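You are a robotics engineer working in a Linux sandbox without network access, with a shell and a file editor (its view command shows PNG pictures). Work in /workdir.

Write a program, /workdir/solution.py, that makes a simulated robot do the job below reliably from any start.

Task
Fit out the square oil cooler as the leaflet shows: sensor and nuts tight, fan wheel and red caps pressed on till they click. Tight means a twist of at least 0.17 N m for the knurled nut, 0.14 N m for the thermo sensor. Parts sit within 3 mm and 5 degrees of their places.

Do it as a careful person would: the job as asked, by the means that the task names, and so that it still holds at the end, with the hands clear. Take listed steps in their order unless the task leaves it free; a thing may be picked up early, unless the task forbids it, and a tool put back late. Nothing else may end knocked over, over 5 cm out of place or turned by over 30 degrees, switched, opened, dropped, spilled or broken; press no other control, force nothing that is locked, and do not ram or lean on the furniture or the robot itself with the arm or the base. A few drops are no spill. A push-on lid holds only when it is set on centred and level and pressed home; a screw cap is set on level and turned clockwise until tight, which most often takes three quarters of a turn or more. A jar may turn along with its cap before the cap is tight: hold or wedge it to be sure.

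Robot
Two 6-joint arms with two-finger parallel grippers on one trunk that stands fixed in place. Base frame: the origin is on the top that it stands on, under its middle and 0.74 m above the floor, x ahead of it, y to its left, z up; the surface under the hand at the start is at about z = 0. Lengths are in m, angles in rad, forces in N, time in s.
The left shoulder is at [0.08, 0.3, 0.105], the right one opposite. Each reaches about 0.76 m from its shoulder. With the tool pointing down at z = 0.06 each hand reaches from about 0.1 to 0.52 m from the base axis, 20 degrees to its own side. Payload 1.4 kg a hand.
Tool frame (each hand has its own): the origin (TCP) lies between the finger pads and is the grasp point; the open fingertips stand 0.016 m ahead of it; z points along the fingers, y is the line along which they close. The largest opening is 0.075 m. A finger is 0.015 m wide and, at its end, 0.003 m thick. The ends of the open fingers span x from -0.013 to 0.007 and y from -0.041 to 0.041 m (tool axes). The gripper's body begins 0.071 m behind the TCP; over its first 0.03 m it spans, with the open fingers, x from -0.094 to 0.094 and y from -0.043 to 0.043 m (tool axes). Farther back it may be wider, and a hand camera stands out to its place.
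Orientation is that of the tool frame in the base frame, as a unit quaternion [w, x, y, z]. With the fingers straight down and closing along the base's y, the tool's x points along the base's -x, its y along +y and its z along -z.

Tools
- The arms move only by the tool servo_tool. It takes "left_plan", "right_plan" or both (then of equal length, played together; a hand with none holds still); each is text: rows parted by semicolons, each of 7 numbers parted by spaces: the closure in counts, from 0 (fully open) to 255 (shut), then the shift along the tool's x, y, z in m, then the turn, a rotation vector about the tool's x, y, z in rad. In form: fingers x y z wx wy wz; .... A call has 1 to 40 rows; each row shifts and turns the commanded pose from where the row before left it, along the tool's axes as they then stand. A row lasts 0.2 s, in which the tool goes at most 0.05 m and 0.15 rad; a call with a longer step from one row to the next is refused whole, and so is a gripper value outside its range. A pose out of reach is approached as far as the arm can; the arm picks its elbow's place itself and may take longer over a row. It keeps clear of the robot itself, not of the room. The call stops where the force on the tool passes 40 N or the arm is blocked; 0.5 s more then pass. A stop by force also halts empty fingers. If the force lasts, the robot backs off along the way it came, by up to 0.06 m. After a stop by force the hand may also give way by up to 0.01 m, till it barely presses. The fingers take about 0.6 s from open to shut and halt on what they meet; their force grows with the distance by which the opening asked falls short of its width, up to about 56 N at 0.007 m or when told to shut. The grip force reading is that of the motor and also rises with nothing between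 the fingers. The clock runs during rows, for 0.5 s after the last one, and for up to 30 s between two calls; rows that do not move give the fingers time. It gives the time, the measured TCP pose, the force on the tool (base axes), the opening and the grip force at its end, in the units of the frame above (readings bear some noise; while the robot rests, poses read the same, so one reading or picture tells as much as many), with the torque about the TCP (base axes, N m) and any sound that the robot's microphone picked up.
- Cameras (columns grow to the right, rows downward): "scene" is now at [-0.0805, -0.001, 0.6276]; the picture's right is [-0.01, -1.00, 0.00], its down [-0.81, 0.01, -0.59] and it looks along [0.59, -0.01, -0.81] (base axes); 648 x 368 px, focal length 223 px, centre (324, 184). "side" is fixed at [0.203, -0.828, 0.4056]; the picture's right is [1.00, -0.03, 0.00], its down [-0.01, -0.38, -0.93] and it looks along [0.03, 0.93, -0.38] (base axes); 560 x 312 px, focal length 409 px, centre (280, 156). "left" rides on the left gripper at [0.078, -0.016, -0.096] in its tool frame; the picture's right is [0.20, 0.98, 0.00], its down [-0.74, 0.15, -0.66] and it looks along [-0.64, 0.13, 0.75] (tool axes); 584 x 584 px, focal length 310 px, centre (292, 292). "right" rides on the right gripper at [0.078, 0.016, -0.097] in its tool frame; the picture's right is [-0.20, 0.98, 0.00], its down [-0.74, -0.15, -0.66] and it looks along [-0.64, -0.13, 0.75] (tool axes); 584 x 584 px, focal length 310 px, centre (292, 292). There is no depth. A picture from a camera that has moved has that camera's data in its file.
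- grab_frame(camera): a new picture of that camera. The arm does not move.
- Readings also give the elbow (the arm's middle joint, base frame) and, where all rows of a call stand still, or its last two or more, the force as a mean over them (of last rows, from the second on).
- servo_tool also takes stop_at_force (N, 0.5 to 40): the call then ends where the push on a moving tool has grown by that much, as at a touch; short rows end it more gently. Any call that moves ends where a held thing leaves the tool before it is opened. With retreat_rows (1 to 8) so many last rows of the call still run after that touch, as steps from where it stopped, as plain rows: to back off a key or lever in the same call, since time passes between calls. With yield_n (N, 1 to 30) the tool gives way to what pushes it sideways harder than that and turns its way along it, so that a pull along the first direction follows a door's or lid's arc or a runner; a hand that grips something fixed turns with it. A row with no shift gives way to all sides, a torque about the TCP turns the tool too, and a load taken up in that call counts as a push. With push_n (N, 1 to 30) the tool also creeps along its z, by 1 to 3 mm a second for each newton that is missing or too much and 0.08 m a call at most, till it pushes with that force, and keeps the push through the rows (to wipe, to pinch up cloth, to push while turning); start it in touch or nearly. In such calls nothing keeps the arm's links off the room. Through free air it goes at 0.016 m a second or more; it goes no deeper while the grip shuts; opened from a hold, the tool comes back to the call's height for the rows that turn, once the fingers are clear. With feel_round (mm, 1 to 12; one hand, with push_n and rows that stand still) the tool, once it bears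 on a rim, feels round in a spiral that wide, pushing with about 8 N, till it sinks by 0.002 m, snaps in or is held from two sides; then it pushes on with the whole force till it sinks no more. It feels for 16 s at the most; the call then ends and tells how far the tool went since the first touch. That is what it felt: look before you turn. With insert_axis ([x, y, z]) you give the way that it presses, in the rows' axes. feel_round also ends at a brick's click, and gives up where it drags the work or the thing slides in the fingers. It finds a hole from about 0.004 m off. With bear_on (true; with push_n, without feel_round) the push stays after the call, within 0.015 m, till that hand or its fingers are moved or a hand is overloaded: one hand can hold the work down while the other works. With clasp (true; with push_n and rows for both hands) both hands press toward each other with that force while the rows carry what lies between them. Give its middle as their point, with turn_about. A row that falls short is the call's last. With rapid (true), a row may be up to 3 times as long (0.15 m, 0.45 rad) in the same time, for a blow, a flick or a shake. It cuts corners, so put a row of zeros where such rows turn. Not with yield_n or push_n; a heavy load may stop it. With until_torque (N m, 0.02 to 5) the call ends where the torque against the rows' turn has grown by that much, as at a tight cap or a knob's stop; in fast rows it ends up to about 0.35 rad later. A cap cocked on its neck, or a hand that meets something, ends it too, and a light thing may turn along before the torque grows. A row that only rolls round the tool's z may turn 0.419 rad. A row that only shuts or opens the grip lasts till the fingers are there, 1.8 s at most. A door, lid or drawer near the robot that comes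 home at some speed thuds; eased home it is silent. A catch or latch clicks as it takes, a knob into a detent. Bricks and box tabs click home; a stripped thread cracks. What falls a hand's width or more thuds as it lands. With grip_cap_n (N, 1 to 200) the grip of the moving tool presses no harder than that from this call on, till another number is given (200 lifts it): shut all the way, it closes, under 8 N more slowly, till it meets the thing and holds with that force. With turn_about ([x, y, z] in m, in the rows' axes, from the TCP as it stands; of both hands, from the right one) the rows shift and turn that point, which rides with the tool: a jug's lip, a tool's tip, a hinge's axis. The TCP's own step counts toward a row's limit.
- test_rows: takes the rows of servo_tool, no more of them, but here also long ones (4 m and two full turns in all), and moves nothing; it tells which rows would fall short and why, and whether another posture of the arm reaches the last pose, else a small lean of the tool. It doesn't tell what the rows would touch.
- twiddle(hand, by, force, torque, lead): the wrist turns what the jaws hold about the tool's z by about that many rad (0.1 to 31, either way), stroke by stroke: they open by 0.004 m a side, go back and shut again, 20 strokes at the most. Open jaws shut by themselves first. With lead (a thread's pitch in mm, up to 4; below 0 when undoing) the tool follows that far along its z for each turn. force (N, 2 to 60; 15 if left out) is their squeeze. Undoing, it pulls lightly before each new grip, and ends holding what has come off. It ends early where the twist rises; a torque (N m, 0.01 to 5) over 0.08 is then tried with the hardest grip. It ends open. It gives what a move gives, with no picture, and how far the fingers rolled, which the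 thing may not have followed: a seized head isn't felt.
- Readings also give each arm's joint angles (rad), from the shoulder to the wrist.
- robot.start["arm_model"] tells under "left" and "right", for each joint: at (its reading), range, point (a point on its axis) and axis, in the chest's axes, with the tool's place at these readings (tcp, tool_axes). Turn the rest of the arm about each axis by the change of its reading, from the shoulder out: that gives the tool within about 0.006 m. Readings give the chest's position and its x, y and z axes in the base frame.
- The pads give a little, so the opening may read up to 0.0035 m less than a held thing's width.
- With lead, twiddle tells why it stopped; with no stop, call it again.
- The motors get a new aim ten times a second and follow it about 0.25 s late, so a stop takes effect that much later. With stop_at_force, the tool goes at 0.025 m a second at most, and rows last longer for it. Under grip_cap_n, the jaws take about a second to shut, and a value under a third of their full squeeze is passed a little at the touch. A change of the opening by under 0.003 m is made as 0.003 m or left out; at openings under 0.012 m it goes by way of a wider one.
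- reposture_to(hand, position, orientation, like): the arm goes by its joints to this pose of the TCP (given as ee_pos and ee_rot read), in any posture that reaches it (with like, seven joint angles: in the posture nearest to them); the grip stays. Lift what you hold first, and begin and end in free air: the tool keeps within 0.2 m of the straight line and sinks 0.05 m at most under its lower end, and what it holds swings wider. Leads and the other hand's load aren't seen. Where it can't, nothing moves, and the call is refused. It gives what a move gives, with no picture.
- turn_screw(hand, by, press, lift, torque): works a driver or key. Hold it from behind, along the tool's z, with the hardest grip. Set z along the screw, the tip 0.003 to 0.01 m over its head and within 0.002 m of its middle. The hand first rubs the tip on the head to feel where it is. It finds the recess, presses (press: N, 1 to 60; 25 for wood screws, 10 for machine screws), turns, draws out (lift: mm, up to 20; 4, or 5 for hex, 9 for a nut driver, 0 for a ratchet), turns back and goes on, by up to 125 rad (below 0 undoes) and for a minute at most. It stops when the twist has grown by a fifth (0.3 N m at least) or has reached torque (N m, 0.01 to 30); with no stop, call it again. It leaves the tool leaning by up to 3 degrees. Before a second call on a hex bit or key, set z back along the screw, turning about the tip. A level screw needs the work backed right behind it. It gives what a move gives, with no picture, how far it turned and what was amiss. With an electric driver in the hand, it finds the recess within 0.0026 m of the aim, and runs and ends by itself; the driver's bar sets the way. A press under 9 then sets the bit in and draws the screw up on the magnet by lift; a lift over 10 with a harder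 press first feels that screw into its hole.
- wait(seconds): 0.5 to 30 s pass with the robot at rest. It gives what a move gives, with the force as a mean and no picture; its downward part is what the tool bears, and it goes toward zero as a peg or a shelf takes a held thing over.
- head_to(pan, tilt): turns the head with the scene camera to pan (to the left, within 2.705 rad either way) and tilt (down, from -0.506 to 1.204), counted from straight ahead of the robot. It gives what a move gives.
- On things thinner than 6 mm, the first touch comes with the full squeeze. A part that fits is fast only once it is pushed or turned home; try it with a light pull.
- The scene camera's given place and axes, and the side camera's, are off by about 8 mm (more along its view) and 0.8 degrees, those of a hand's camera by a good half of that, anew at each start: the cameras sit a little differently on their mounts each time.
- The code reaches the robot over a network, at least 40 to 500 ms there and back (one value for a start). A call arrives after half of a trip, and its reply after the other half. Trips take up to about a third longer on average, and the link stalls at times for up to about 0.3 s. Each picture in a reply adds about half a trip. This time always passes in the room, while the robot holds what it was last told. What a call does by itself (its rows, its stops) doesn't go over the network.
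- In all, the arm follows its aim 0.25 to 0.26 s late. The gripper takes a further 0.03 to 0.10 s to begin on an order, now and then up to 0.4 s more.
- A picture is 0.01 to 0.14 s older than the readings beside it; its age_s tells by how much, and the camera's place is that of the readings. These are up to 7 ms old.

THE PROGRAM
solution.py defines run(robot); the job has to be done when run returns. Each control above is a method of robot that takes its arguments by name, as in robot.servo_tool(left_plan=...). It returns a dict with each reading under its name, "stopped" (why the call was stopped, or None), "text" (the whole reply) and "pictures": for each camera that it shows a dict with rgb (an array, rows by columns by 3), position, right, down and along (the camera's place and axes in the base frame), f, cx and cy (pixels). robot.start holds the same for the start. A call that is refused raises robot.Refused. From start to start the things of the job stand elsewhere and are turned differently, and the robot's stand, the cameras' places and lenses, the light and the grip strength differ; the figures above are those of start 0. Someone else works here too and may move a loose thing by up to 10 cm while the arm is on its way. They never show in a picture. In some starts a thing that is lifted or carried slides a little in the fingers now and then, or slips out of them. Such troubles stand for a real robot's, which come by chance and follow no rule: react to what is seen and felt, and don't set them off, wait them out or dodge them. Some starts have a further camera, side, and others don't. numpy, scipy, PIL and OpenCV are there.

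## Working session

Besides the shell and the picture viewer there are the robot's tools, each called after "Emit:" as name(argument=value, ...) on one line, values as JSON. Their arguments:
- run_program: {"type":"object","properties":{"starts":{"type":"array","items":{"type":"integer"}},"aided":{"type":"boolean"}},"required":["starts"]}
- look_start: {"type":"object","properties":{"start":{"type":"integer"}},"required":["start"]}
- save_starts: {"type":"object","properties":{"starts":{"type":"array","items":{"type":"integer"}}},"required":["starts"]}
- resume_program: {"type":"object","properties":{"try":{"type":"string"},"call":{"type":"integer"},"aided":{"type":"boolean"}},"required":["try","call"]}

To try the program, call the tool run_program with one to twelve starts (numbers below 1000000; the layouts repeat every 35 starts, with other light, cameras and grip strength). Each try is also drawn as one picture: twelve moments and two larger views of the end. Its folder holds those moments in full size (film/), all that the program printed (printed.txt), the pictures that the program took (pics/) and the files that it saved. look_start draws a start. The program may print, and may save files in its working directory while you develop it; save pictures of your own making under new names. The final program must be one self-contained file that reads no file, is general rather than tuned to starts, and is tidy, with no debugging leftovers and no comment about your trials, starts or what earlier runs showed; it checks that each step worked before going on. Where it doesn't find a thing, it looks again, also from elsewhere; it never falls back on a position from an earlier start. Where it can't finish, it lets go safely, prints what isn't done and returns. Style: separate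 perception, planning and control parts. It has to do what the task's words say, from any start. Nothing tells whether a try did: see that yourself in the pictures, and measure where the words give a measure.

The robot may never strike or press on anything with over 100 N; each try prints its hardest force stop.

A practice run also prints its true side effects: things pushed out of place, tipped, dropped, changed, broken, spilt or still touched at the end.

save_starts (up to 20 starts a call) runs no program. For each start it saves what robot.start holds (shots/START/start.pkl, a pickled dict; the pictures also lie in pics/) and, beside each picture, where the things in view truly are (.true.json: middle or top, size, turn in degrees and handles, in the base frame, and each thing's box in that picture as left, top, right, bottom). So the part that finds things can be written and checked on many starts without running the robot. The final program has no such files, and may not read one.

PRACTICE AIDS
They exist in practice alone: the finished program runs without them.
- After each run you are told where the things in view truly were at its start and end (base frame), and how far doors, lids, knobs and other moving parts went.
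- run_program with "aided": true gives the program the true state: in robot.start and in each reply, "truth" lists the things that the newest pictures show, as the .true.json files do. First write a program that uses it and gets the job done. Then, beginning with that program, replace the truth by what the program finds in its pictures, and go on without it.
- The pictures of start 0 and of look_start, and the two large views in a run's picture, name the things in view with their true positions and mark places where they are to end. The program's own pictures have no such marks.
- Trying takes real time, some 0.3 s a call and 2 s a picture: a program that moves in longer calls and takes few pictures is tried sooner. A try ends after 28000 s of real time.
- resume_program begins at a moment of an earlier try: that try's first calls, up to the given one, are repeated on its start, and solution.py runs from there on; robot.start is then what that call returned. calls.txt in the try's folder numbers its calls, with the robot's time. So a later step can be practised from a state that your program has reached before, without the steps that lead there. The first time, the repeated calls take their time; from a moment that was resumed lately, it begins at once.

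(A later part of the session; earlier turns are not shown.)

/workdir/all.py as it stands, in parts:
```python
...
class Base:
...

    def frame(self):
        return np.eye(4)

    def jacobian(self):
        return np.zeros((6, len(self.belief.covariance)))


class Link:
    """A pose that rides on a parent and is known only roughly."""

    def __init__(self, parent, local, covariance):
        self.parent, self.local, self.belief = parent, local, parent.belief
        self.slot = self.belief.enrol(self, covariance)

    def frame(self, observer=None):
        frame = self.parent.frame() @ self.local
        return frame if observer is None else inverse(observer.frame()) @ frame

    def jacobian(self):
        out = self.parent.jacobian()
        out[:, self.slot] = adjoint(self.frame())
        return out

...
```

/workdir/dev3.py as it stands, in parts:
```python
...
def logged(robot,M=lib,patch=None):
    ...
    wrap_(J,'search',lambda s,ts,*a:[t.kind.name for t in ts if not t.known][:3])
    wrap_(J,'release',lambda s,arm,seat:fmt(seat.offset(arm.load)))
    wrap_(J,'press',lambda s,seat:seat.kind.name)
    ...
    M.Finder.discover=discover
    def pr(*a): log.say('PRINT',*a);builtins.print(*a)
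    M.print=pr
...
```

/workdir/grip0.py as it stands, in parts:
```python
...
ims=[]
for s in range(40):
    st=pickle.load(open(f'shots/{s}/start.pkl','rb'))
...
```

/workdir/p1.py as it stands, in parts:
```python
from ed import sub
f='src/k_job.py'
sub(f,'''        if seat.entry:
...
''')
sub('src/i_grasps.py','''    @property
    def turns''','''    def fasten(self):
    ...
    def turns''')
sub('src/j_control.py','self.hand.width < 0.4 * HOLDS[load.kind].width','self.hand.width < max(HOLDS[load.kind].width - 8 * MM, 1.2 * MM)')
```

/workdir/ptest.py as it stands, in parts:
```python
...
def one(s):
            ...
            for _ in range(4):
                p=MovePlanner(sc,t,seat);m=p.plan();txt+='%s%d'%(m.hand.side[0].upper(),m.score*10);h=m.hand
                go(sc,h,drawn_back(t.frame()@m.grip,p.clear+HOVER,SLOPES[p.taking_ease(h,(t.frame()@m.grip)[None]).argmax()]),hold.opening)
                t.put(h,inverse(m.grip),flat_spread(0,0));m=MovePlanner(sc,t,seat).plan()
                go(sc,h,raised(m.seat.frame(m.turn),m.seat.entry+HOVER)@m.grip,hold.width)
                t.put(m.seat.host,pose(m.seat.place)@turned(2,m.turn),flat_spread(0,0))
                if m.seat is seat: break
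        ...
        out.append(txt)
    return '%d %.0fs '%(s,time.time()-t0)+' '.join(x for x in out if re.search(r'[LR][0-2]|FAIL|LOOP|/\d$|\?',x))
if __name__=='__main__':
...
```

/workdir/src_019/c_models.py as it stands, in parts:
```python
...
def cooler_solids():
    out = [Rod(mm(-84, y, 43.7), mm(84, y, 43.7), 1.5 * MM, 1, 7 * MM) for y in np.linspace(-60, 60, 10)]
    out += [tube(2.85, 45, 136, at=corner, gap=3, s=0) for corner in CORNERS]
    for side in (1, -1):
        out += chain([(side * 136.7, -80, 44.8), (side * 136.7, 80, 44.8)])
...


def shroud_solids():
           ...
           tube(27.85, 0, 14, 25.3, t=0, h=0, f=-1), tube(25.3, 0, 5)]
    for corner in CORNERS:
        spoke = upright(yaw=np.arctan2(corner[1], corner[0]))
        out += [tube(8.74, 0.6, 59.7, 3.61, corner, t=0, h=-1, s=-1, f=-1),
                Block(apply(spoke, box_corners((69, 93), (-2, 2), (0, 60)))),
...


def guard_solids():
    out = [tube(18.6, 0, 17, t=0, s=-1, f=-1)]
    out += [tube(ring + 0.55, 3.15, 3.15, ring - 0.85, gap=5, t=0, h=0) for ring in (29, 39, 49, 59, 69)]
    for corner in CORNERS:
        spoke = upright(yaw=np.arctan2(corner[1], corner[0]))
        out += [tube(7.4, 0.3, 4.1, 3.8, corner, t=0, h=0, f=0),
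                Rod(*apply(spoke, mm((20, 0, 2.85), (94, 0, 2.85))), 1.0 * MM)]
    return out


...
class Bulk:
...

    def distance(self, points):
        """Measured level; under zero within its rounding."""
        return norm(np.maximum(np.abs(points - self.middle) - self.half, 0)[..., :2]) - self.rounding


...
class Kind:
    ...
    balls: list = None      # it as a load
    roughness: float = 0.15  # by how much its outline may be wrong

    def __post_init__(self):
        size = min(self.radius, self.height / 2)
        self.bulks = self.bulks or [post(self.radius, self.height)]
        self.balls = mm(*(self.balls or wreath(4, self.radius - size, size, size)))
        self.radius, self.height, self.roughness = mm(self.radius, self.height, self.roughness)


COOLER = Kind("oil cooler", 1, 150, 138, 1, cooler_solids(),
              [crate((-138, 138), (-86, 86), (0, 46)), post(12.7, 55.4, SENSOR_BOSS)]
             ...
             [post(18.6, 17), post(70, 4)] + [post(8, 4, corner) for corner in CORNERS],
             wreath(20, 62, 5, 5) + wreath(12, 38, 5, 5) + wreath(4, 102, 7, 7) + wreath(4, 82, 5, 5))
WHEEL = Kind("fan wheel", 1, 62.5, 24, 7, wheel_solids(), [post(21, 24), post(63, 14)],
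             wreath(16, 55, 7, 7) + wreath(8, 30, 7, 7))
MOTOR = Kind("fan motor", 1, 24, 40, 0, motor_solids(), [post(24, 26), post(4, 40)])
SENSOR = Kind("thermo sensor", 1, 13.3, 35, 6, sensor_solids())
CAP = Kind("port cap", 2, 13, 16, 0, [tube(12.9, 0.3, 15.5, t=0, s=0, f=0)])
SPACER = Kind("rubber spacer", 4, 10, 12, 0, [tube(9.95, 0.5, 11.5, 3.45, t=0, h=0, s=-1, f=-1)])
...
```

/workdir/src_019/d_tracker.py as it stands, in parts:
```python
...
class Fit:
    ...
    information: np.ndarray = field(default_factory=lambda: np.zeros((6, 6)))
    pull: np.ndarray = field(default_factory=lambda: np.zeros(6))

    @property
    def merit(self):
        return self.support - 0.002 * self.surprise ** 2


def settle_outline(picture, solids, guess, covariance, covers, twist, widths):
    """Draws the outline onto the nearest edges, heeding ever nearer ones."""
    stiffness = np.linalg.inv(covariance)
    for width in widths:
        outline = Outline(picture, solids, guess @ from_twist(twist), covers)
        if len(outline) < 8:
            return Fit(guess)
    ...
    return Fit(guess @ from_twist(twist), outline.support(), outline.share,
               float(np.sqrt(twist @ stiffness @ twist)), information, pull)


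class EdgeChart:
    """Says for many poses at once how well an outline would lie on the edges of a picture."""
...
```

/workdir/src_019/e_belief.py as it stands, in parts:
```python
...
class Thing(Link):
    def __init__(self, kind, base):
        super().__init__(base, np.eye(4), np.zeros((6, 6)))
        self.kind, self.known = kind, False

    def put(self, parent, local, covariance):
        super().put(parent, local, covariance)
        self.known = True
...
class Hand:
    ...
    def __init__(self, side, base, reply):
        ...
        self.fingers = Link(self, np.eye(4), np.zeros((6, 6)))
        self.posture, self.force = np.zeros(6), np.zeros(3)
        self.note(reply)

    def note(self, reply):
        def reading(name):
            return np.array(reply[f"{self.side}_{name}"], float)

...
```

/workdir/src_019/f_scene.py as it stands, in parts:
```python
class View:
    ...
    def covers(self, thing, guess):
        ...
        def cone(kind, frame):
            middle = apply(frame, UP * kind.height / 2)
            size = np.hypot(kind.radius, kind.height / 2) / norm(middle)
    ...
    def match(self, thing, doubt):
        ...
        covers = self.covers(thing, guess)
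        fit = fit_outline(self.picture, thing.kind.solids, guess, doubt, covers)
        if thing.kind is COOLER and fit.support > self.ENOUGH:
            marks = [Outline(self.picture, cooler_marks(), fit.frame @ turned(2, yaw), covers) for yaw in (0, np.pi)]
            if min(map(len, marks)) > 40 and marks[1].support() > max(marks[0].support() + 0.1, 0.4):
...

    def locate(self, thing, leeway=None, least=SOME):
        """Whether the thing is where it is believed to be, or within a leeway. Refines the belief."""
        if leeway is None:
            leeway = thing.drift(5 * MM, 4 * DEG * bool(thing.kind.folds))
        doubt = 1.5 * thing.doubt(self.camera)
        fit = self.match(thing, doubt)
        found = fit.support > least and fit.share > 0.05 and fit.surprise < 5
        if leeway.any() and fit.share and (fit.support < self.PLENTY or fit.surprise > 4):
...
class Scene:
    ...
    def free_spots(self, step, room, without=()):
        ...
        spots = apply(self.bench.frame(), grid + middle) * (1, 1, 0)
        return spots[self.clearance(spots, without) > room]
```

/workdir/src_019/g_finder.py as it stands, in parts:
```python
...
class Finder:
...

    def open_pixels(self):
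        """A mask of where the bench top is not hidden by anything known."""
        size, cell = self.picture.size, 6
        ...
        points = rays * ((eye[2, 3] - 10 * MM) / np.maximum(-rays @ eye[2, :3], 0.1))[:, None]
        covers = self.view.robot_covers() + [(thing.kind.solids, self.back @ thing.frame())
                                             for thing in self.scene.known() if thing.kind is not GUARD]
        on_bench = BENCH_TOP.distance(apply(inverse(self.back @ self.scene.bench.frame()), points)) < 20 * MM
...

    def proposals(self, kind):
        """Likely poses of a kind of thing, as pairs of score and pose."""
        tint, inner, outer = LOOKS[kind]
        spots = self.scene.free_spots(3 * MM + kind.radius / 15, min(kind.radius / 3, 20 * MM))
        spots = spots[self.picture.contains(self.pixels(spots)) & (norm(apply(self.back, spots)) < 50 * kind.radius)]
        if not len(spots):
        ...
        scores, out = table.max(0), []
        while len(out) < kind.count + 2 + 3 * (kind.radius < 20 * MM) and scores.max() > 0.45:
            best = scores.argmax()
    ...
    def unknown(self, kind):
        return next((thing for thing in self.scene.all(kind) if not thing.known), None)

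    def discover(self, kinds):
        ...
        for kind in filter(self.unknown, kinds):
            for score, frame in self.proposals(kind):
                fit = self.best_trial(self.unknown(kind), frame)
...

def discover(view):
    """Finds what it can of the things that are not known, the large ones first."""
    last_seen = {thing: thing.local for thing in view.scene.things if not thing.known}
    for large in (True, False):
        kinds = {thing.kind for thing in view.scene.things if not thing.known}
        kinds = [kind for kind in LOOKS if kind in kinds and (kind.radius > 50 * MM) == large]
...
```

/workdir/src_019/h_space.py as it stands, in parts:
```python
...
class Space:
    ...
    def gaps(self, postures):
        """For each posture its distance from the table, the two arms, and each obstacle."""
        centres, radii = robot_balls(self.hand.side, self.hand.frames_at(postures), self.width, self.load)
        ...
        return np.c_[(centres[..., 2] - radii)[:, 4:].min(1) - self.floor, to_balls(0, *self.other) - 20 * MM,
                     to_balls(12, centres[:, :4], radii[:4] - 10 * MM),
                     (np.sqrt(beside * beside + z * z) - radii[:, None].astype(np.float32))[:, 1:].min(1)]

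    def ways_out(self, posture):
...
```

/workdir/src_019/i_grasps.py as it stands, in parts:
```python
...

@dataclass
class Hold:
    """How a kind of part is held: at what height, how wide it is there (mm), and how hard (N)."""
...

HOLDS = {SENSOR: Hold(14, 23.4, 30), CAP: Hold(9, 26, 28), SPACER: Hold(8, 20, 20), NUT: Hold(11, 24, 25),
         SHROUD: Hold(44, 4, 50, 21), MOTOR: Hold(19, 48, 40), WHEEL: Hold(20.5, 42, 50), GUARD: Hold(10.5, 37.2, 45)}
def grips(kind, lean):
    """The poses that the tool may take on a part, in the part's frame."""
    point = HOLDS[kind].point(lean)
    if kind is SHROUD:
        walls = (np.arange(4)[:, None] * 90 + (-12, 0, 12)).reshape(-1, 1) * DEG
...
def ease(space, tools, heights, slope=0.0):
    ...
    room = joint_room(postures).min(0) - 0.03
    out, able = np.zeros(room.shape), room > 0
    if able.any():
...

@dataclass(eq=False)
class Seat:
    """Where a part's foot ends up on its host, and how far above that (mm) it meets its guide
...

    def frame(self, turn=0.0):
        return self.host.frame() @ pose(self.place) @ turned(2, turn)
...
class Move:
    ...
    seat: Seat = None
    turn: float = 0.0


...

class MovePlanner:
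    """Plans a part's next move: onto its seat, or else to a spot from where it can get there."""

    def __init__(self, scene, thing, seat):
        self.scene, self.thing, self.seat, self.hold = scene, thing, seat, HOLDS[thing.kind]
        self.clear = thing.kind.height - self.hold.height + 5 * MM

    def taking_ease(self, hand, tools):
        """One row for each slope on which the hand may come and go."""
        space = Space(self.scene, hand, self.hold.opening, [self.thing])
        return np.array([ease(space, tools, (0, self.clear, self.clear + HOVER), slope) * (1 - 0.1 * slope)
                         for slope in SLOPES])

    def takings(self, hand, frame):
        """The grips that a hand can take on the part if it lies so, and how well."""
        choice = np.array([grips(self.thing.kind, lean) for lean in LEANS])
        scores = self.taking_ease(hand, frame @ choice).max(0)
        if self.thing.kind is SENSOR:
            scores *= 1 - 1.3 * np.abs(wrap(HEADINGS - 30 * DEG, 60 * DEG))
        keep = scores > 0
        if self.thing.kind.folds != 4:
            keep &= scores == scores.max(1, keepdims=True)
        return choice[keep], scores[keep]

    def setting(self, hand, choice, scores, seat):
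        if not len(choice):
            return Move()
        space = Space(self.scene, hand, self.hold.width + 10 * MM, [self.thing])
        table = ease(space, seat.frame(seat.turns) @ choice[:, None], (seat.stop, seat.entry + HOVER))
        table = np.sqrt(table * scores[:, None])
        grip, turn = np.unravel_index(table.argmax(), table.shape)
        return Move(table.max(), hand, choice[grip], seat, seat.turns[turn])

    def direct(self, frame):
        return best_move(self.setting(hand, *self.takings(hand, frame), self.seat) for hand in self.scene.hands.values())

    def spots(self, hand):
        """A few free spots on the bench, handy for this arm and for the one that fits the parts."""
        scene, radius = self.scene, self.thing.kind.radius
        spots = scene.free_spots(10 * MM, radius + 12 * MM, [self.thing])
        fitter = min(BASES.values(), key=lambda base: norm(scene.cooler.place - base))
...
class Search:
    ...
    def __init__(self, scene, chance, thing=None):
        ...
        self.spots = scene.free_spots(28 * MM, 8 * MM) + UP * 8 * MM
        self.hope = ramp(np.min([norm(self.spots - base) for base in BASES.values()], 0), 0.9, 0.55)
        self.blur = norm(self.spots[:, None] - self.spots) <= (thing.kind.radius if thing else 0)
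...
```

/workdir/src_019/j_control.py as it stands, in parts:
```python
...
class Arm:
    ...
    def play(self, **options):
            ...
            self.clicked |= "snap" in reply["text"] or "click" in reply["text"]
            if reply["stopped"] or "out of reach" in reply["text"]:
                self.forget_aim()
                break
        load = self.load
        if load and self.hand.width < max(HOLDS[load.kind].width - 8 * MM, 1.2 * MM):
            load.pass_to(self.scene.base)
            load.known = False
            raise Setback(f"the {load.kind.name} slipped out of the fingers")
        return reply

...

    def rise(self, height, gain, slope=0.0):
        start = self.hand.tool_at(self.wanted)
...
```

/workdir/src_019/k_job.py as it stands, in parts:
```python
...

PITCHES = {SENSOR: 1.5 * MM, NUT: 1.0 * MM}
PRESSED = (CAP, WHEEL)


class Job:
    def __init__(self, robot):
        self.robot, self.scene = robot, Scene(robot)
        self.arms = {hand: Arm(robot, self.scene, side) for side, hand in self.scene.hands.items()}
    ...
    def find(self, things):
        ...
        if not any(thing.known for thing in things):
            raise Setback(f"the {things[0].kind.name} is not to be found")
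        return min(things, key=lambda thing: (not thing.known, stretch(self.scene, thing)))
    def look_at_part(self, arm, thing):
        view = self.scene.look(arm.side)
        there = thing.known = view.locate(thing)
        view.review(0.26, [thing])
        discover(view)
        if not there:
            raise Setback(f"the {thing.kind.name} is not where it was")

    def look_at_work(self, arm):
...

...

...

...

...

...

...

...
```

View /workdir/v/a.png

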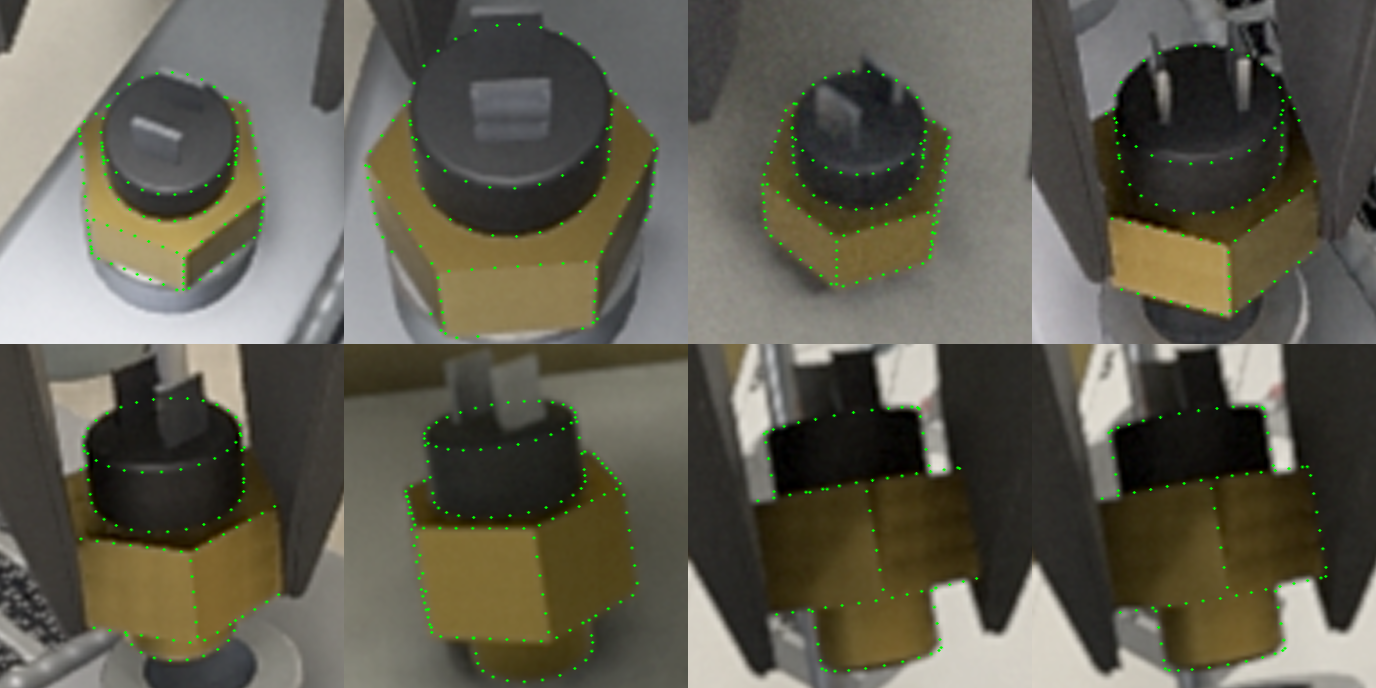

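```bash
cd /workdir && ./ctx.sh 019_start1 "left the tool" 1 8 12; ./ctx.sh 019_start0 "left the tool" 1 6 10; for r in runs/019*; do echo $r $(grep "left the tool" $r/out.txt | cut -d' ' -f1,2 | paste -sd' ') total $(grep -o " t[0-9]* " $r/out.txt | tail -1); done
```

```text
#51 l 10 {T 0.22} p [186.5 187.6 75.9] F [-0.1,1.4,2.7] w 22.6 24.9 
#52 l 10 {G 25} p [191. 188.8 78.4] F [0.4,-0.9,1.8] w 22.6 25.1 
#53 l 10 {T 0.22} p [186.7 188. 75.4] F [-1.2,1.6,0.5] w 22.6 24.3 
#54 l 10 {G 25} p [190.9 189.2 77.5] F [1.9,0.2,1.3] w 22.8 24.3 
#55 l 10 {T 0.22} p [187.1 187.7 74.3] F [1.1,1.0,-0.5] w 22.6 24.7 
#56 l 10 {G 25} p [191.3 189. 77.9] F [2.0,-1.4,3.4] w 22.6 24.5 
#57 l 17 {T 0.22} p [186.8 187.9 74.6] F [0.0,0.0,1.8] w 22.6 24.4 
#58 l 10 {G 25} p [191.2 189.3 76.9] F [1.8,-0.4,1.5] w 22.6 24.8 
#59 l 25 {T 0.22} p [196.2 169. 74. ] F [-0.7,1.1,0.4] w 0.0 39.4 ['stopped in row 25 : the held thing left the tool
#60 l 1 p [196.3 169.2 74. ] F [1.8,-0.3,-0.1] w 34.0 0.0 
#61 view 12 thermo sensor ok 0.68 1.00 sur 0.8 d[0.1 -0.1 -0.2] (189.4 193.3 47.2 t 0.0 0.0 yaw -101.6) true [191. 194.] z[47. 82.] tilt 0
#62 l 8 {G 45} p [190.5 189.1 77.5] F [1.6,-1.3,0.3] w 22.5 43.5 
#63 l 21 {T 0.33} p [190.4 188.2 77.4] F [1.4,-0.1,1.1] w 22.5 43.9 ['stopped in row 4 : the torque grew by the amount asked
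#64 l 1 p [190.4 188.2 77.7] F [1.9,-0.4,-0.1] w 33.4 0.0 
#65 l 18 p [185.5 189.1 114.2] F [-0.6,-0.7,-4.0] w 33.4 0.0  lag [-0.3 0.4 -1.6]
#66 view 13 thermo sensor ok 0.78 0.88 sur 1.3 d[-0.1 -0. -0.1] (189.4 193.4 47.2 t 0.0 0.1 yaw 17.4) true [191. 194.] z[47. 82.] tilt 0
#379 l 40 {T 0.22} p [186.7 191.2 145.4] F [1.1,-2.3,2.2] w 22.6 22.7 
#380 l 15 {G 25} p [191.2 191.2 147.2] F [0.7,-0.3,1.2] w 23.0 21.2 
#381 l 40 {T 0.22} p [186.8 191.2 145.5] F [-0.7,-0.9,2.5] w 22.6 21.6 
#382 l 15 {G 25} p [191. 190.4 145.8] F [0.5,-0.7,0.9] w 23.0 21.2 
#383 l 40 {T 0.22} p [187.5 191.3 144.6] F [1.3,-0.4,2.5] w 22.6 21.8 
#384 l 15 {G 25} p [190.5 189.4 146.3] F [1.7,-0.1,1.0] w 23.0 21.3 
#385 l 40 {T 0.22} p [178.2 173.6 145.4] F [-0.6,-0.4,-0.1] w 0.0 43.2 ['stopped in row 35 : the held thing left the tool
#386 l 1 p [179. 174.1 145.3] F [0.6,-1.5,0.2] w 33.9 0.0 
#387 view 76 knurled nut ok 0.52 1.00 sur 2.8 d[-1. -0.4 1.4] (190.0 199.0 122.2 t -1.7 -3.4 yaw -140.6) true [190. 196.] z[121. 137.] tilt 0
#388 l 12 {G 45} p [192.3 193.2 149.1] F [1.1,-0.1,3.9] w 22.6 43.8 
#389 l 21 {T 0.33} p [191.9 192.8 149.5] F [0.0,-0.9,1.2] w 22.6 43.8 ['stopped in row 3 : the torque grew by the amount asked
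#390 l 1 p [192.2 192.5 149.6] F [0.2,-0.5,0.3] w 33.9 0.1 
runs/019_start0 #385 t761 total t887
runs/019_start1 #59 t156 total t885
runs/019_start11 total t1156
runs/019_start12 #59 t157 total t1040
runs/019_start14 #87 t246 total t1177
runs/019_start19 #44 t123 #390 t756 total t873
runs/019_start27 #352 t729 #496 t1014 #713 t1404 total t1554
runs/019_start29 total t337
runs/019_start6 total t1157
runs/019_start7 #95 t221 #289 t577 total t1062
runs/019_start8 #383 t753 total t1185
runs/019_start9 #66 t183 total t473
```

```bash
cd /workdir && python3 - <<'E'
from ed import sub
f='src/c_models.py'
sub(f,'''    out = [tube(18.6, 0, 17, t=0, s=-1, f=-1)]
    out += [tube(ring + 0.55, 3.15, 3.15, ring - 0.85, gap=5, t=0, h=0) for ring in (29, 39, 49, 59, 69)]''',
'''    out = [tube(18.6, 0, 16.7, t=0, s=-1, f=-1)] + [Hoop(*mm(28.9 + 10 * ring, 2.5, 1.05)) for ring in range(5)]''')
sub(f,'''tube(7.4, 0.3, 4.1, 3.8, corner, t=0, h=0, f=0),
                Rod(*apply(spoke, mm((20, 0, 2.85), (94, 0, 2.85))), 1.0 * MM)]''','''tube(7.75, 0.4, 3.8, 3.65, corner, t=0, h=0, f=0),
                Rod(*apply(spoke, mm((20, 0, 3.3), (94, 0, 3.3))), 1.0 * MM)]''')
sub(f,'''    out += [tube(2.85, 45, 136, at=corner, gap=3, s=0) for corner in CORNERS]
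''','''    for corner in CORNERS:
        out += [tube(2.85, 45, 122, at=corner, gap=3, s=0), tube(2.85, 122, 136.5, at=corner, gap=1.5, s=0)]
''')
sub(f,'''    roughness: float = 0.15  # by how much its outline may be wrong
''','''    roughness: float = 0.15  # by how much its outline may be wrong
    clarity: float = 1.0    # how much of its outline shows as edges, compared with other things
    rests: tuple = ()       # how else it can lie: its tilt in degrees and the height of its middle
''')
sub(f,'''        self.radius, self.height, self.roughness = mm(self.radius, self.height, self.roughness)
''','''        self.radius, self.height, self.roughness = mm(self.radius, self.height, self.roughness)
        self.middle = UP * self.height / 2
        self.rests = [pose(mm(0, 0, lift)) @ turned(1, tilt * DEG) @ pose(-self.middle) for tilt, lift in self.rests]
''')
sub(f,'wreath(4, 102, 7, 7) + wreath(4, 82, 5, 5))','wreath(4, 102, 7, 7) + wreath(4, 82, 5, 5), clarity=0.85)')
sub(f,'[post(24, 26), post(4, 40)])','[post(24, 26), post(4, 40)],\n             rests=((90, 24), (145, 18.7)))')
sub(f,'6, sensor_solids())','6, sensor_solids(), rests=((90, 11.7), (58, 15)))')
s=open(f).read();a=s.index('CAP = Kind');b=s.index('PARTS = ')
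s=s[:a]+'''CAP = Kind("port cap", 2, 13, 16, 0, [tube(12.9, 0.3, 15.5, t=0, s=0, f=0), tube(9, 0.3, 0.3, f=0)],
           rests=((90, 13), (180, 8)))
SPACER = Kind("rubber spacer", 4, 10, 12, 0, [tube(9.95, 0.5, 11.5, 3.45, t=0, h=0, s=-1, f=-1, i=0)],
              rests=((90, 10),))
NUT = Kind("knurled nut", 4, 12, 16, 0,
           [tube(12, 5.1, 15.6, 3.15, t=0, h=-1, s=0, f=0), tube(6.8, 0, 5.1, 3.15, s=0, f=0, i=-1)],
           rests=((90, 12), (180, 8), (45, 10.5)))
'''+s[b:];open(f,'w').write(s)

f='src/d_tracker.py'
sub(f,'''    pull: np.ndarray = field(default_factory=lambda: np.zeros(6))
''','''    pull: np.ndarray = field(default_factory=lambda: np.zeros(6))
    count: int = 0            # of the outline's visible points
''')
sub(f,'''        return self.support - 0.002 * self.surprise ** 2
''','''        return self.support - 0.002 * self.surprise ** 2

    @property
    def evidence(self):
        """Unlike the merit, this grows with the number of edges that are accounted for."""
        return self.count * (self.merit - 0.42)
''')
sub(f,'information, pull)\n\n\nclass EdgeChart','information, pull, len(outline))\n\n\nclass EdgeChart')

f='src/e_belief.py'
sub(f,'''        self.kind, self.known = kind, False
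''','''        self.kind, self.known = kind, False
        self.fallen = False     # it may lie any way up, and on top of other things
        self.glimpsed = False   # it has been seen from too far to be sure which way up it lies
''')
sub(f,'''    def distance(self, points):
        local = apply(inverse(self.frame()), points)
''','''    @property
    def middle(self):
        return apply(self.frame(), self.kind.middle)

    @property
    def tipped(self):
        return tilt_of(self.frame()) > 30 * DEG

    def distance(self, points):
        local = apply(inverse(upright(*self.middle, yaw_of(self.frame()))), points)
''')
sub(f,'''        self.posture, self.force = np.zeros(6), np.zeros(3)
        self.note''','''        self.posture, self.force = np.zeros(6), np.zeros(3)
        self.refused = []       # postures in which the arm has been told that it would meet the body
        self.note''')

f='src/f_scene.py'
sub(f,'middle = apply(frame, UP * kind.height / 2)','middle = apply(frame, kind.middle)')
sub(f,'''doubt, covers)
        if thing.kind is COOLER''','''doubt, covers)
        fit.support /= thing.kind.clarity
        if thing.kind is COOLER''')
sub(f,'4 * DEG * bool(thing.kind.folds))','4 * DEG * bool(thing.kind.folds or thing.tipped))')
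sub(f,'def locate(self, thing, leeway=None, least=SOME):','def locate(self, thing, leeway=None, least=SOME, share=0.05):')
sub(f,'fit.support > least and fit.share > 0.05 and','fit.support > least and fit.share > share and')
sub(f,'''    def note(self, reply):
        for hand''','''    def loose(self, kind):
        return [thing for thing in self.all(kind) if thing.parent is self.base]

    def note_fall(self, thing):
        """Like things that are not known cannot be told from the fallen one, so they count as fallen too."""
        thing.pass_to(self.base)
        thing.known = False
        for other in self.loose(thing.kind):
            other.fallen |= not other.known

    def note(self, reply):
        for hand''')

f='src/g_finder.py'
sub(f,'''    def open_pixels(self):
        """A mask of where the bench top is not hidden by anything known."""''','''    def blinds(self):
        return [thing for thing in self.scene.known() if thing.kind is not GUARD]

    def open_pixels(self):
        """A mask of where the bench top is not hidden by anything known."""''')
sub(f,'''[(thing.kind.solids, self.back @ thing.frame())
                                             for thing in self.scene.known() if thing.kind is not GUARD]''','''[(thing.kind.solids, self.back @ thing.frame()) for thing in self.blinds()]''')
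sub(f,'''    def proposals(self, kind):
        """Likely poses of a kind of thing, as pairs of score and pose."""
        tint, inner, outer = LOOKS[kind]
        spots = self.scene.free_spots(3 * MM + kind.radius / 15, min(kind.radius / 3, 20 * MM))
''','''    def spots(self, kind):
        return self.scene.free_spots(3 * MM + kind.radius / 15, min(kind.radius / 3, 20 * MM))

    def proposals(self, kind, spots, least=0.45):
        """Likely poses of a kind of thing, as pairs of score and pose."""
        tint, inner, outer = LOOKS[kind]
''')
sub(f,'scores.max() > 0.45','scores.max() > least')
sub(f,'in self.proposals(kind):','in self.proposals(kind, self.spots(kind)):')
sub(f,'self.scene.all(kind) if not thing.known), None)','self.scene.all(kind) if not (thing.known or thing.fallen)), None)')
sub(f,'''def discover(view):
    """Finds what it can of the things that are not known, the large ones first."""
    last_seen = {thing: thing.local for thing in view.scene.things if not thing.known}
    for large in (True, False):
        kinds = {thing.kind for thing in view.scene.things if not thing.known}''','''class FallFinder(Finder):
    """Looks for a fallen part. It may lie any way up, on the bench or at some heights on the cooler."""
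    PERCHES = {SENSOR: (45, 52), CAP: (45, 54), SPACER: (45,), SHROUD: (52, 132), MOTOR: (45, 63),
               WHEEL: (50, 92, 117), GUARD: (60, 122, 138), NUT: (45, 124)}

    def __init__(self, view, thing):
        self.thing, self.kind = thing, thing.kind
        super().__init__(view)

    def blinds(self):
        return [thing for thing in super().blinds()
                if thing.kind not in PARTS or LOOKS[thing.kind][0] == LOOKS[self.kind][0]]

    def places(self):
        kind, step = self.kind, 3 * MM + self.kind.radius / 15
        yield from self.proposals(kind, self.scene.free_spots(step, 4 * MM), 0.35)
        top = apply(self.scene.cooler.frame(), np.mgrid[-0.14:0.14:step, -0.09:0.09:step, :1].reshape(3, -1).T)
        for height in mm(*self.PERCHES[kind]):
            yield from self.proposals(kind, top + UP * height, 0.25)[:3]

    def trials(self):
        kind, large = self.kind, self.kind.radius > 50 * MM
        attitudes = list(turned(2, np.array({GUARD: (0, 30, 60), SENSOR: (0, 30)}.get(kind, (0,))) * DEG))
        for rest in kind.rests:
            attitudes += [rest] if rest[2, 2] < -0.99 else list(turned(2, np.arange(12) * 30 * DEG) @ rest)
        for score, place in self.places():
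            height, tilt = ((8 if large else 3) * MM, 7 * DEG) if place[2, 3] > 0 else (1 * MM, 3 * DEG)
            for attitude in attitudes:
                turn = 15 * DEG if kind.folds or abs(attitude[2, 2]) < 0.99 else 0.0
                level = adjoint(pose(kind.middle, attitude[:3, :3].T))
                doubt = level @ spread(*[4 * MM + kind.radius / 12] * 2, height, tilt, tilt, turn) @ level.T
                Link.put(self.thing, self.scene.base, place @ attitude, doubt)
                fit = self.view.match(self.thing, self.thing.doubt(self.view.camera))
                if fit.share > 0.4 and fit.support > 0.52 + 0.2 * (1 - fit.share) + 0.1 * (1 - score):
                    yield fit, place @ attitude, doubt

    def find(self):
        trials = list(self.trials())
        if trials:
            fit, frame, doubt = max(trials, key=lambda trial: trial[0].evidence)
            self.thing.put(self.scene.base, frame, doubt)
            self.view.accept(self.thing, fit, self.kind.radius, self.kind.roughness)
            self.thing.glimpsed = bool(self.kind.rests) and norm(fit.frame[:3, 3]) > 0.2


def discover(view):
    """Finds what it can of the things that are not known: the fallen ones, the large ones, the rest."""
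    last_seen = {thing: thing.local for thing in view.scene.things if not thing.known}
    for thing in last_seen:
        if thing.fallen:
            FallFinder(view, thing).find()
    for large in (True, False):
        kinds = {thing.kind for thing in view.scene.things if not (thing.known or thing.fallen)}''')

f='src/h_space.py'
sub(f,'''"""For each posture its distance from the table, the two arms, and each obstacle."""''','''"""For each posture its distance from the table, the two arms, refused postures and each obstacle."""''')
sub(f,'''radii[:4] - 10 * MM),
''','''radii[:4] - 10 * MM),
                     0.1 * (norm(postures[:, None] - np.reshape(self.hand.refused, (-1, 6))) - 0.15),
''')
E
```

```text
(no output)
```

```bash
cd /workdir && python3 - <<'E'
from ed import sub
def between(f,a,b,new):
    s=open(f).read();i=s.index(a);j=s.index(b,i);open(f,'w').write(s[:i]+new+s[j:])
open('ed.py','a').write('''def span(f,a,b,new):
    s=open(f).read();i=s.index(a);j=s.index(b,i);open(f,'w').write(s[:i]+new+s[j:])
''')
f='src/f_scene.py'
sub(f,'''        return spots[self.clearance(spots, without) > room]
''','''        return spots[self.clearance(spots, without) > room]

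    def spots_on_cooler(self, step, height):
        return apply(raised(self.cooler.frame(), height), np.mgrid[-0.14:0.14:step, -0.09:0.09:step, :1].reshape(3, -1).T)
''')
f='src/g_finder.py'
sub(f,'''        top = apply(self.scene.cooler.frame(), np.mgrid[-0.14:0.14:step, -0.09:0.09:step, :1].reshape(3, -1).T)
''','')
sub(f,'top + UP * height, 0.25','self.scene.spots_on_cooler(step, height), 0.25')

f='src/i_grasps.py'
sub(f,'NUT: Hold(11, 24, 25)','NUT: Hold(11, 24, 42)')
sub(f,'''    point = HOLDS[kind].point(lean)
''','''    point = HOLDS[kind].point(lean) if abs(lean) < 100 * DEG else kind.middle
''')
sub(f,'np.zeros(room.shape), room > 0','np.zeros(room.shape), (room > 0) & (tools[..., 2, 2] < -0.4)')
between(f,'    def frame(self, turn=0.0):','    @property\n    def turns','''    def frame(self):
        return self.host.frame() @ pose(self.place)

    def offset(self, thing):
        return inverse(self.frame()) @ thing.frame()

    def holds(self, thing):
        offset = self.offset(thing)
        return (norm(offset[:2, 3]) < (6 if self.kind in ON_STUDS else 3) * MM and tilt_of(offset) < 6 * DEG
                and -4 * MM < offset[2, 3] < self.stop + 3 * MM
                and (self.kind.folds != 4 or abs(wrap(yaw_of(offset), np.pi / 2)) < 2 * DEG))

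    def receive(self, thing):
        height = self.stop * (self.kind is not SPACER)
        thing.put(self.host, upright(*self.place + UP * height, yaw_of(self.offset(thing))),
                  spread(*mm(0.6, 0.6, 0.4 + (self.kind in PRESSED)), 0.3 * DEG, 0.3 * DEG, 0.6 * MM / self.kind.radius))
        self.thing, self.wound, thing.fallen, thing.glimpsed = thing, 0.0, False, False

    def fasten(self):
        self.thing.local[2, 3], self.done = self.place[2], True

''')
sub(f,'''@dataclass(eq=False)
class Seat:''','''PITCHES = {SENSOR: 1.5 * MM, NUT: 1.0 * MM}
PRESSED = (CAP, WHEEL)
ON_STUDS = (SPACER, NUT)


@dataclass(eq=False)
class Seat:''')
sub(f,'''
    @property
    def turns(self):
        return HEADINGS[::9] if self.kind.folds == 4 and self.entry else HEADINGS
''','')
sub(f,'''    turn: float = 0.0
''','''    attitude: np.ndarray = None     # the part's pose on the seat
''')
between(f,'class MovePlanner:','@dataclass\nclass Swing','''class MovePlanner:
    """Plans a part's next move: onto its seat, or else to a spot from where it gets there better.

    An option is a hand, the grips that it can take on the part, and how good they are.
    """

    def __init__(self, scene, thing, seat):
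        self.scene, self.thing, self.seat = scene, thing, seat
        self.kind, self.hold = thing.kind, HOLDS[thing.kind]
        self.clear = max(self.kind.height - self.hold.height, self.kind.radius * thing.tipped) + 5 * MM

    def taking_ease(self, hand, tools):
        """One row for each slope on which the hand may come and go."""
        space = Space(self.scene, hand, self.hold.opening, [self.thing])
        return np.array([ease(space, tools, (0, self.clear, self.clear + HOVER), slope) * (1 - 0.1 * slope)
                         for slope in SLOPES])

    def options(self, frame):
        leans = LEANS if tilt_of(frame) < 30 * DEG else np.arange(-180, 180, 5) * DEG
        choice = np.array([grips(self.kind, lean) for lean in leans])
        for hand in self.scene.hands.values():
            scores = self.taking_ease(hand, frame @ choice).max(0) * ramp(np.abs((frame @ choice)[..., 2, 1]), 0.6, 0)
            if self.kind is SENSOR and leans is LEANS:
                scores *= 1 - 1.3 * np.abs(wrap(HEADINGS - 30 * DEG, 60 * DEG))
            keep = scores > 0
            if self.kind.folds != 4:
                keep &= scores == scores.max(1, keepdims=True)
            if keep.any():
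                yield hand, choice[keep], scores[keep]

    def setting(self, option, seat, attitudes, weights):
        hand, choice, scores = option
        space = Space(self.scene, hand, self.hold.width + 10 * MM, [self.thing])
        table = ease(space, seat.frame() @ attitudes @ choice[:, None], (seat.stop, seat.entry + HOVER))
        table = np.sqrt(table * scores[:, None]) * weights
        best = np.unravel_index(table.argmax(), table.shape)
        return Move(table[best], hand, choice[best[0]], seat, np.broadcast_to(attitudes, table.shape + (4, 4))[best])

    def seating(self, options):
        """The more the tool leans, the worse its camera judges depth and the more its wrist gives way."""
        square, moves = self.kind.folds == 4, []
        for option in options:
            slant = np.arccos(-option[1][:, None, 2, 2].clip(-1, 1)) / (0.7 if square else 0.4)
            moves.append(self.setting(option, self.seat, turned(2, HEADINGS[::9 if square else 1]), 1 / (1 + slant ** 4)))
        return best_move(moves)

    def spots(self, hand):
        """A few free spots on the bench, handy for this arm and for the one that fits the parts."""
        scene, radius = self.scene, self.kind.radius
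        spots = scene.free_spots(10 * MM, radius + 12 * MM, [self.thing])
        fitter = min(BASES.values(), key=lambda base: norm(scene.cooler.place - base))
        merit = ramp(scene.clearance(spots, [self.thing]) - radius, -20 * MM, 60 * MM)
        merit *= ramp(spots[:, 0], 0.06, 0.16)
        for base in (fitter, BASES[hand.side]):
            away = norm((spots - base)[:, :2])
            merit *= ramp(away, 0.12, 0.3) * ramp(away, 0.7, 0.38)
        for _ in range(8):
            if merit.any():
                yield spots[merit.argmax()]
                merit[norm(spots - spots[merit.argmax()]) < 45 * MM] = 0

    def resting(self, option, spot, tilts, height, weights=1.0):
        """Setting the part on the bench at one of these tilts, or so nearly that it drops the rest of the way."""
        spins = turned(2, np.arctan2(option[1][:, 0, 1], option[1][:, 1, 1]))[:, None]
        seat, moves = Seat(self.kind, self.scene.base, spot), []
        for tilt, off in itertools.product(tilts, np.array([0, 1, -1]) * min(10 * DEG, 3 * MM / self.kind.radius)):
            rest = pose(UP * (height + abs(off) * self.kind.radius)) @ turned(1, tilt + off) @ pose(-self.kind.middle)
            moves.append(self.setting(option, seat, turned(2, HEADINGS) @ rest @ spins, weights * (0.7 if off else 1)))
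        return best_move(moves)

    def standing(self, option):
        moves = []
        for spot in self.spots(option[0]):
            move = self.resting(option, spot, [0], self.kind.height / 2)
            if move.score:
                onward = self.seating(self.options(pose(spot))).score
                moves.append(replace(move, score=np.sqrt(move.score) * (onward + 0.01)))
                if min(move.score + 0.2, onward) > 0.6:
                    break
        return best_move(moves)

    def laying(self, option):
        """Laying the part on its side, so turned that it can then be stood up."""
        lying, moves = self.kind.rests[0], []
        righting = np.concatenate([grips(self.kind, lean * DEG)[::18] for lean in (-45, 55)])
        for spot in self.spots(option[0]):
            tools = (pose(spot) @ turned(2, HEADINGS) @ lying)[:, None] @ righting
            onward = np.max([self.taking_ease(hand, tools) for hand in self.scene.hands.values()], (0, 1, 3))
            moves += [self.resting(option, spot, [side * np.pi / 2], apply(lying, self.kind.middle)[2],
                                   np.roll(onward, 9 - 9 * side) + 0.01) for side in (1, -1)]
        return best_move(moves)

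    def plan(self, aside=False):
        thing = self.thing
        if isinstance(thing.parent, Hand):
            options = [(thing.parent, inverse(thing.local)[None], np.ones(1))]
        else:
            options = list(self.options(thing.frame()))
        move = Move() if aside else self.seating(options)
        if move.score < 0.5:
            other = best_move(map(self.standing, options))
            move = other if move.score <= 0.65 * other.score else move
        if not move.score and self.kind.rests and thing.fallen:
            move = best_move(map(self.laying, options))
        if not move.score:
            raise Setback(f"there is no way to move the {self.kind.name}")
        return move


''')
sub(f,'''        self.hope = ramp(''','''        if thing and thing.fallen:
            self.spots = np.vstack([self.spots, scene.spots_on_cooler(28 * MM, 53 * MM)])
        self.hope = ramp(''')

f='src/j_control.py'
sub(f,'''            if reply["stopped"] or "out of reach" in reply["text"]:
                self.forget_aim()
                break
''','''            if "robot's body" in reply["text"]:
                self.hand.refused.append(self.hand.posture)
            if reply["stopped"] or "out of reach" in reply["text"]:
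                self.forget_aim()
                break
''')
sub(f,'''            load.pass_to(self.scene.base)
            load.known = False
            raise Setback(f"the {load.kind.name} slipped out of the fingers")
''','''            self.scene.note_fall(load)
            raise Setback(f"the {load.kind.name} slipped out of the fingers")
        if "robot's body" in reply["text"]:
            raise Setback("the arm would meet the robot's body")
''')
sub(f,'''    def rise(self''','''    def close_in(self, goal, step):
        """Glides to a pose in free air, and again where friction leaves the arm short of it."""
        for _ in range(4):
            self.glide(goal, step)
            if norm(self.lag()) < 2 * MM:
                break

    def slack(self, pull):
        """How far the tool follows a light pull to and fro."""
        start, ends = self.hand.tool_at(self.wanted), []
        for side in (1, -1):
            self.glide(shifted(start, side * pull), 10 * MM, 0)
            ends.append(apply(self.hand.frame(), PINCH))
        self.queue_poses([start])
        return (ends[0] - ends[1]) @ unit(pull)

    def rise(self''')

f='src/k_job.py'
sub(f,'''PITCHES = {SENSOR: 1.5 * MM, NUT: 1.0 * MM}
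PRESSED = (CAP, WHEEL)


''','')
sub(f,'''            raise Setback(f"the {things[0].kind.name} is not to be found")''','''            if things[0] is not self.scene.cooler:
                self.scene.note_fall(things[0])
            raise Setback(f"the {things[0].kind.name} is not to be found")''')
sub(f,'''        there = thing.known = view.locate(thing)
''','''        there = thing.known = not thing.glimpsed and view.locate(thing)
''')
sub(f,'''f"the {thing.kind.name} is not where it was"''','''f"the {thing.kind.name} does not lie as it seemed to"''')
sub(f,'''            raise Setback("the oil cooler is not where it was")
''','''            raise Setback("the oil cooler is not where it was")
        if not found[0]:
            view.locate(scene.cooler, np.zeros((6, 6)), share=0)    # a single stud may be all that shows
''')
between(f,'        slide = adjoint(','        if not view.locate(thing, leeway','''        pinch = upright(*apply(arm.hand.frame(), PINCH), heading_of(arm.hand.frame()))
        slide = adjoint(inverse(thing.frame()) @ pinch)
        thing.loosen(slide @ spread(*mm(0.3, 0.3, 0.4), *[0.4 * DEG] * 3) @ slide.T)
        leeway = slide @ spread(*mm(1.2, 0.8, 2.5), *np.array([2, 6, 6]) * DEG) @ slide.T
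''')
sub(f,'arm.glide(tool(0.7 * MM), 2 * MM)','arm.close_in(tool(0.7 * MM), 2 * MM)')
between(f,'''        thing.pass_to(move.hand)''','    # ---- pressing','''        perched = thing.middle[2] > 40 * MM
        thing.pass_to(move.hand)
        nudge = adjoint(inverse(thing.local) @ pose(PINCH))
        turn = 3 * DEG * bool(thing.kind.folds or thing.tipped)
        thing.loosen(nudge @ spread(*mm(0.8, 1.5, 0.8), 1 * DEG + turn * thing.tipped, 1 * DEG, turn) @ nudge.T)
        arm.rise(clear + HOVER, 0, SLOPES[way] * (not perched))
        if perched:
            arm.withdraw()

    def set_down(self, move):
        arm, seat = self.arms[move.hand], move.seat
        thing = arm.load

        def tool(height):
            return raised(seat.frame() @ move.attitude, height) @ inverse(thing.local)

        arm.travel(arm.posture_for(tool(seat.entry + HOVER)))
        self.look_at_load(arm, seat)
        if seat.entry:
            arm.clicked = False
            self.enter(arm, seat, tool)
            self.leave_on_seat(arm, seat, tool)
        else:
            self.leave_on_bench(arm, seat, tool)

    def leave_on_bench(self, arm, spot, tool):
        thing, hold = arm.load, HOLDS[spot.kind]
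        if self.scene.clearance(spot.place) < thing.kind.radius + 3 * MM:
            raise Setback("the spot on the bench is not free")
        arm.glide(tool(5 * MM), 5 * MM)
        arm.glide(tool(-2.5 * MM), 3 * MM)
        height = arm.lag()[2] - 2.5 * MM
        if height > 6 * MM:
            raise Setback(f"the {thing.kind.name} does not reach the bench")
        arm.glide(tool(height), 8 * MM, 0)
        if thing.tipped:
            rest = upright(*thing.middle[:2], 0, np.arctan2(*thing.frame()[1::-1, 2])) @ thing.kind.rests[0]
        else:
            rest = upright(*thing.place[:2], 0, yaw_of(thing.frame()))
        thing.put(self.scene.base, rest, np.zeros((6, 6)))
        thing.loosen(thing.drift(4 * MM, 3 * DEG))
        thing.fallen = thing.tipped
        arm.open(hold.width + 10 * MM)
        arm.rise(max(thing.kind.height - hold.height, thing.kind.radius * thing.tipped) + 15 * MM, 0.7)
        self.look_at_part(arm, thing)

    def enter(self, arm, seat, tool):
        """Leads the held part down its guide. Where it catches at the top, wiggles it, then aims anew."""
        thing, length, axes = arm.load, seat.entry - seat.stop, turned(2, heading_of(tool(0)))

        def below(height):
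            offset = seat.offset(thing)[:3, 3]
            return offset[2] < height and norm(offset[:2]) < 4 * MM

        def threaded():
            return seat.kind not in ON_STUDS or arm.slack(9 * MM * axes[:3, 0]) < 5.5 * MM

        arm.glide(tool(seat.entry + 10 * MM), 4 * MM)
        for nudge in apply(axes, mm((0, 0, 0), (-1.2, 0, 0), (1, 0, 0), (-2.6, 0, 0), (-0.5, 1.4, 0),
                                    (-0.5, -1.4, 0), (2.4, 0, 0))):
            arm.glide(shifted(tool(seat.entry + 5 * MM), nudge), 1.7 * MM)
            self.look_at_load(arm, seat)
            arm.glide(shifted(tool(seat.entry + 2 * MM), nudge), 1.2 * MM)
            arm.glide(shifted(tool(seat.entry - 6.5 * MM), nudge), 1.4 * MM, 0.5)
            if not below(seat.entry - min(7 * MM, length) / 2):
                arm.queue_poses([shifted(tool(seat.entry - 6.5 * MM), nudge + wiggle)
                                 for wiggle in [*ring(0.7, 0, 6), *ring(1.3, 0, 10), 0]])
                arm.play()
            if below(seat.entry - min(7 * MM, length) / 2) and threaded():
                arm.glide(tool(seat.stop - 2.5 * MM), 5 * MM, 0)
                if below(seat.stop + 1 * MM + 0.28 * length):
                    return
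            arm.glide(tool(seat.entry + 10 * MM), 6 * MM, 0)
        raise Setback(f"the {thing.kind.name} does not go on")

    def leave_on_seat(self, arm, seat, tool):
        """Lets go and draws back. A part that needs no fastening is checked at once."""
        kind, height = seat.kind, seat.offset(arm.load)[2, 3]
        arm.glide(tool(height), 8 * MM, 0)
        seat.receive(arm.load)
        arm.open(HOLDS[kind].width + 10 * MM)
        arm.rise(max(seat.entry - height, kind.height) - HOLDS[kind].height + 15 * MM, 0.7)
        if kind in PRESSED and arm.clicked:
            seat.fasten()
        elif kind is SPACER:
            self.watch_slide(arm, seat)
        elif kind not in PRESSED and kind not in PITCHES:
            self.inspect(arm, seat)
            seat.done = True

    def look_at_seat(self, arm, seat):
        leeway = spread(*mm(1, 1, 5), 2 * DEG, 2 * DEG, 20 * DEG)
        if seat.kind not in ON_STUDS and seat.kind not in PITCHES:
            leeway = spread(*mm(2, 2, 6), 4 * DEG, 4 * DEG, 10 * DEG)
        return self.look_at_work(arm).locate(seat.thing, leeway, View.FAINT)

    def watch_slide(self, arm, seat):
        """A spacer slides down the last of its stud by itself, at times slowly."""
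        for _ in range(4):
            if not self.look_at_seat(arm, seat) or seat.offset(seat.thing)[2, 3] < 3 * MM:
                break
            self.scene.note(self.robot.wait(seconds=4))
        seat.receive(seat.thing)
        seat.done = True

    def inspect(self, arm, seat):
        """A part that is not seen on its seat counts as fallen."""
        seen = self.look_at_seat(arm, seat)
        if not (seen and seat.holds(seat.thing)):
            self.unseat(seat, seen)

    def unseat(self, seat, seen):
        self.scene.note_fall(seat.thing)
        seat.thing.known, seat.thing = seen, None
        raise Setback(f"the {seat.kind.name} is not home")

''')
sub(f,'self.inspect(arm, seat, seat.stop / 2)','self.inspect(arm, seat)')
sub(f,'''            arm.shut(force)
''','''            arm.shut(force)
            if swing.hand.width < hold.width - 5 * MM:
                if not (seen or seat.wound):
                    self.unseat(seat, False)
                raise Setback(f"the fingers missed the {seat.kind.name}")
''')
sub(f,'''        def sight():
            seen = self.look_at_work(arm).locate(thing, spread(*mm(1, 1, 3), 2 * DEG, 2 * DEG, 20 * DEG))
            return seen and seat.offset(thing)[2, 3] < 2.5 * MM

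''','')
sub(f,'''clear)))
        sight()''','''clear)))
        seen = self.look_at_seat(arm, seat)''')
sub(f,'                sight()\n','                self.look_at_seat(arm, seat)\n')
sub(f,'seat.done = sight() and tight','seat.done = self.look_at_seat(arm, seat) and seat.offset(thing)[2, 3] < 2.5 * MM and tight')
sub(f,'''        elif seat.thing and seat.kind in PRESSED and aside:
            self.unseat(seat, True)
''','')
sub(f,'''            self.take(self.find([thing for thing in scene.all(seat.kind) if thing.parent is scene.base]), seat)
''','''            loose = scene.loose(seat.kind)
            thing = self.find([thing for thing in loose if thing.fallen] or loose)
            if seat.holds(thing):
                seat.receive(thing)
            else:
                self.take(thing, seat)
''')
sub(f,'range(24)','range(40)');sub(f,'in_a_row > 4','in_a_row > 6')
sub('src/i_grasps.py','''@dataclass
class Hold:''','''def heading_of(tool):
    return np.arctan2(-tool[0, 1], tool[1, 1])


@dataclass
class Hold:''')
f='ptest.py'
sub(f,'m.seat.frame(m.turn)','m.seat.frame()@m.attitude');sub(f,"pose(m.seat.place)@turned(2,m.turn)","upright(*m.seat.place,yaw_of(m.attitude))")
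sub(f,"txt+='%s%d'%(m.hand.side[0].upper(),m.score*10)","txt+='%s%d'%(m.hand.side[0].upper(),180.5-tilt_of(m.grip)/DEG)")
sub(f,r"[LR][0-2]|FAIL",r"[LR].*[LR]|[LR](2[5-9]|[3-5]\d)|FAIL")
f='dev3.py'
sub(f,"wrap_(J,'release',lambda s,arm,seat:fmt(seat.offset(arm.load)))","wrap_(J,'leave_on_seat',lambda s,arm,seat,t:fmt(seat.offset(arm.load)))\n    sl=M.Arm.slack\n    def slack(s,p): r=sl(s,p);log.say('SLACK %.1f'%(r/MM));return r\n    M.Arm.slack=slack")
sub(f,"    def pr(*a)","""    ff=M.FallFinder.find
    def find(self):
        t=time.process_time();ff(self);x=self.thing;log.say('    FALLFIND',x.kind.name,*([fmt(x.frame()),np.round(x.middle*1e3),'T%.0f'%(tilt_of(x.frame())/DEG),x.glimpsed] if x.known else ['none']),tfmt(true_of(log,x)),'cpu %.1f'%(time.process_time()-t))
    M.FallFinder.find=find
    def pr(*a)""")
E
time python3 ptest.py
```

```text
Still running in the background as job /tmp/bash_jobs.1000/b401c0741306 (pid 6532).
```

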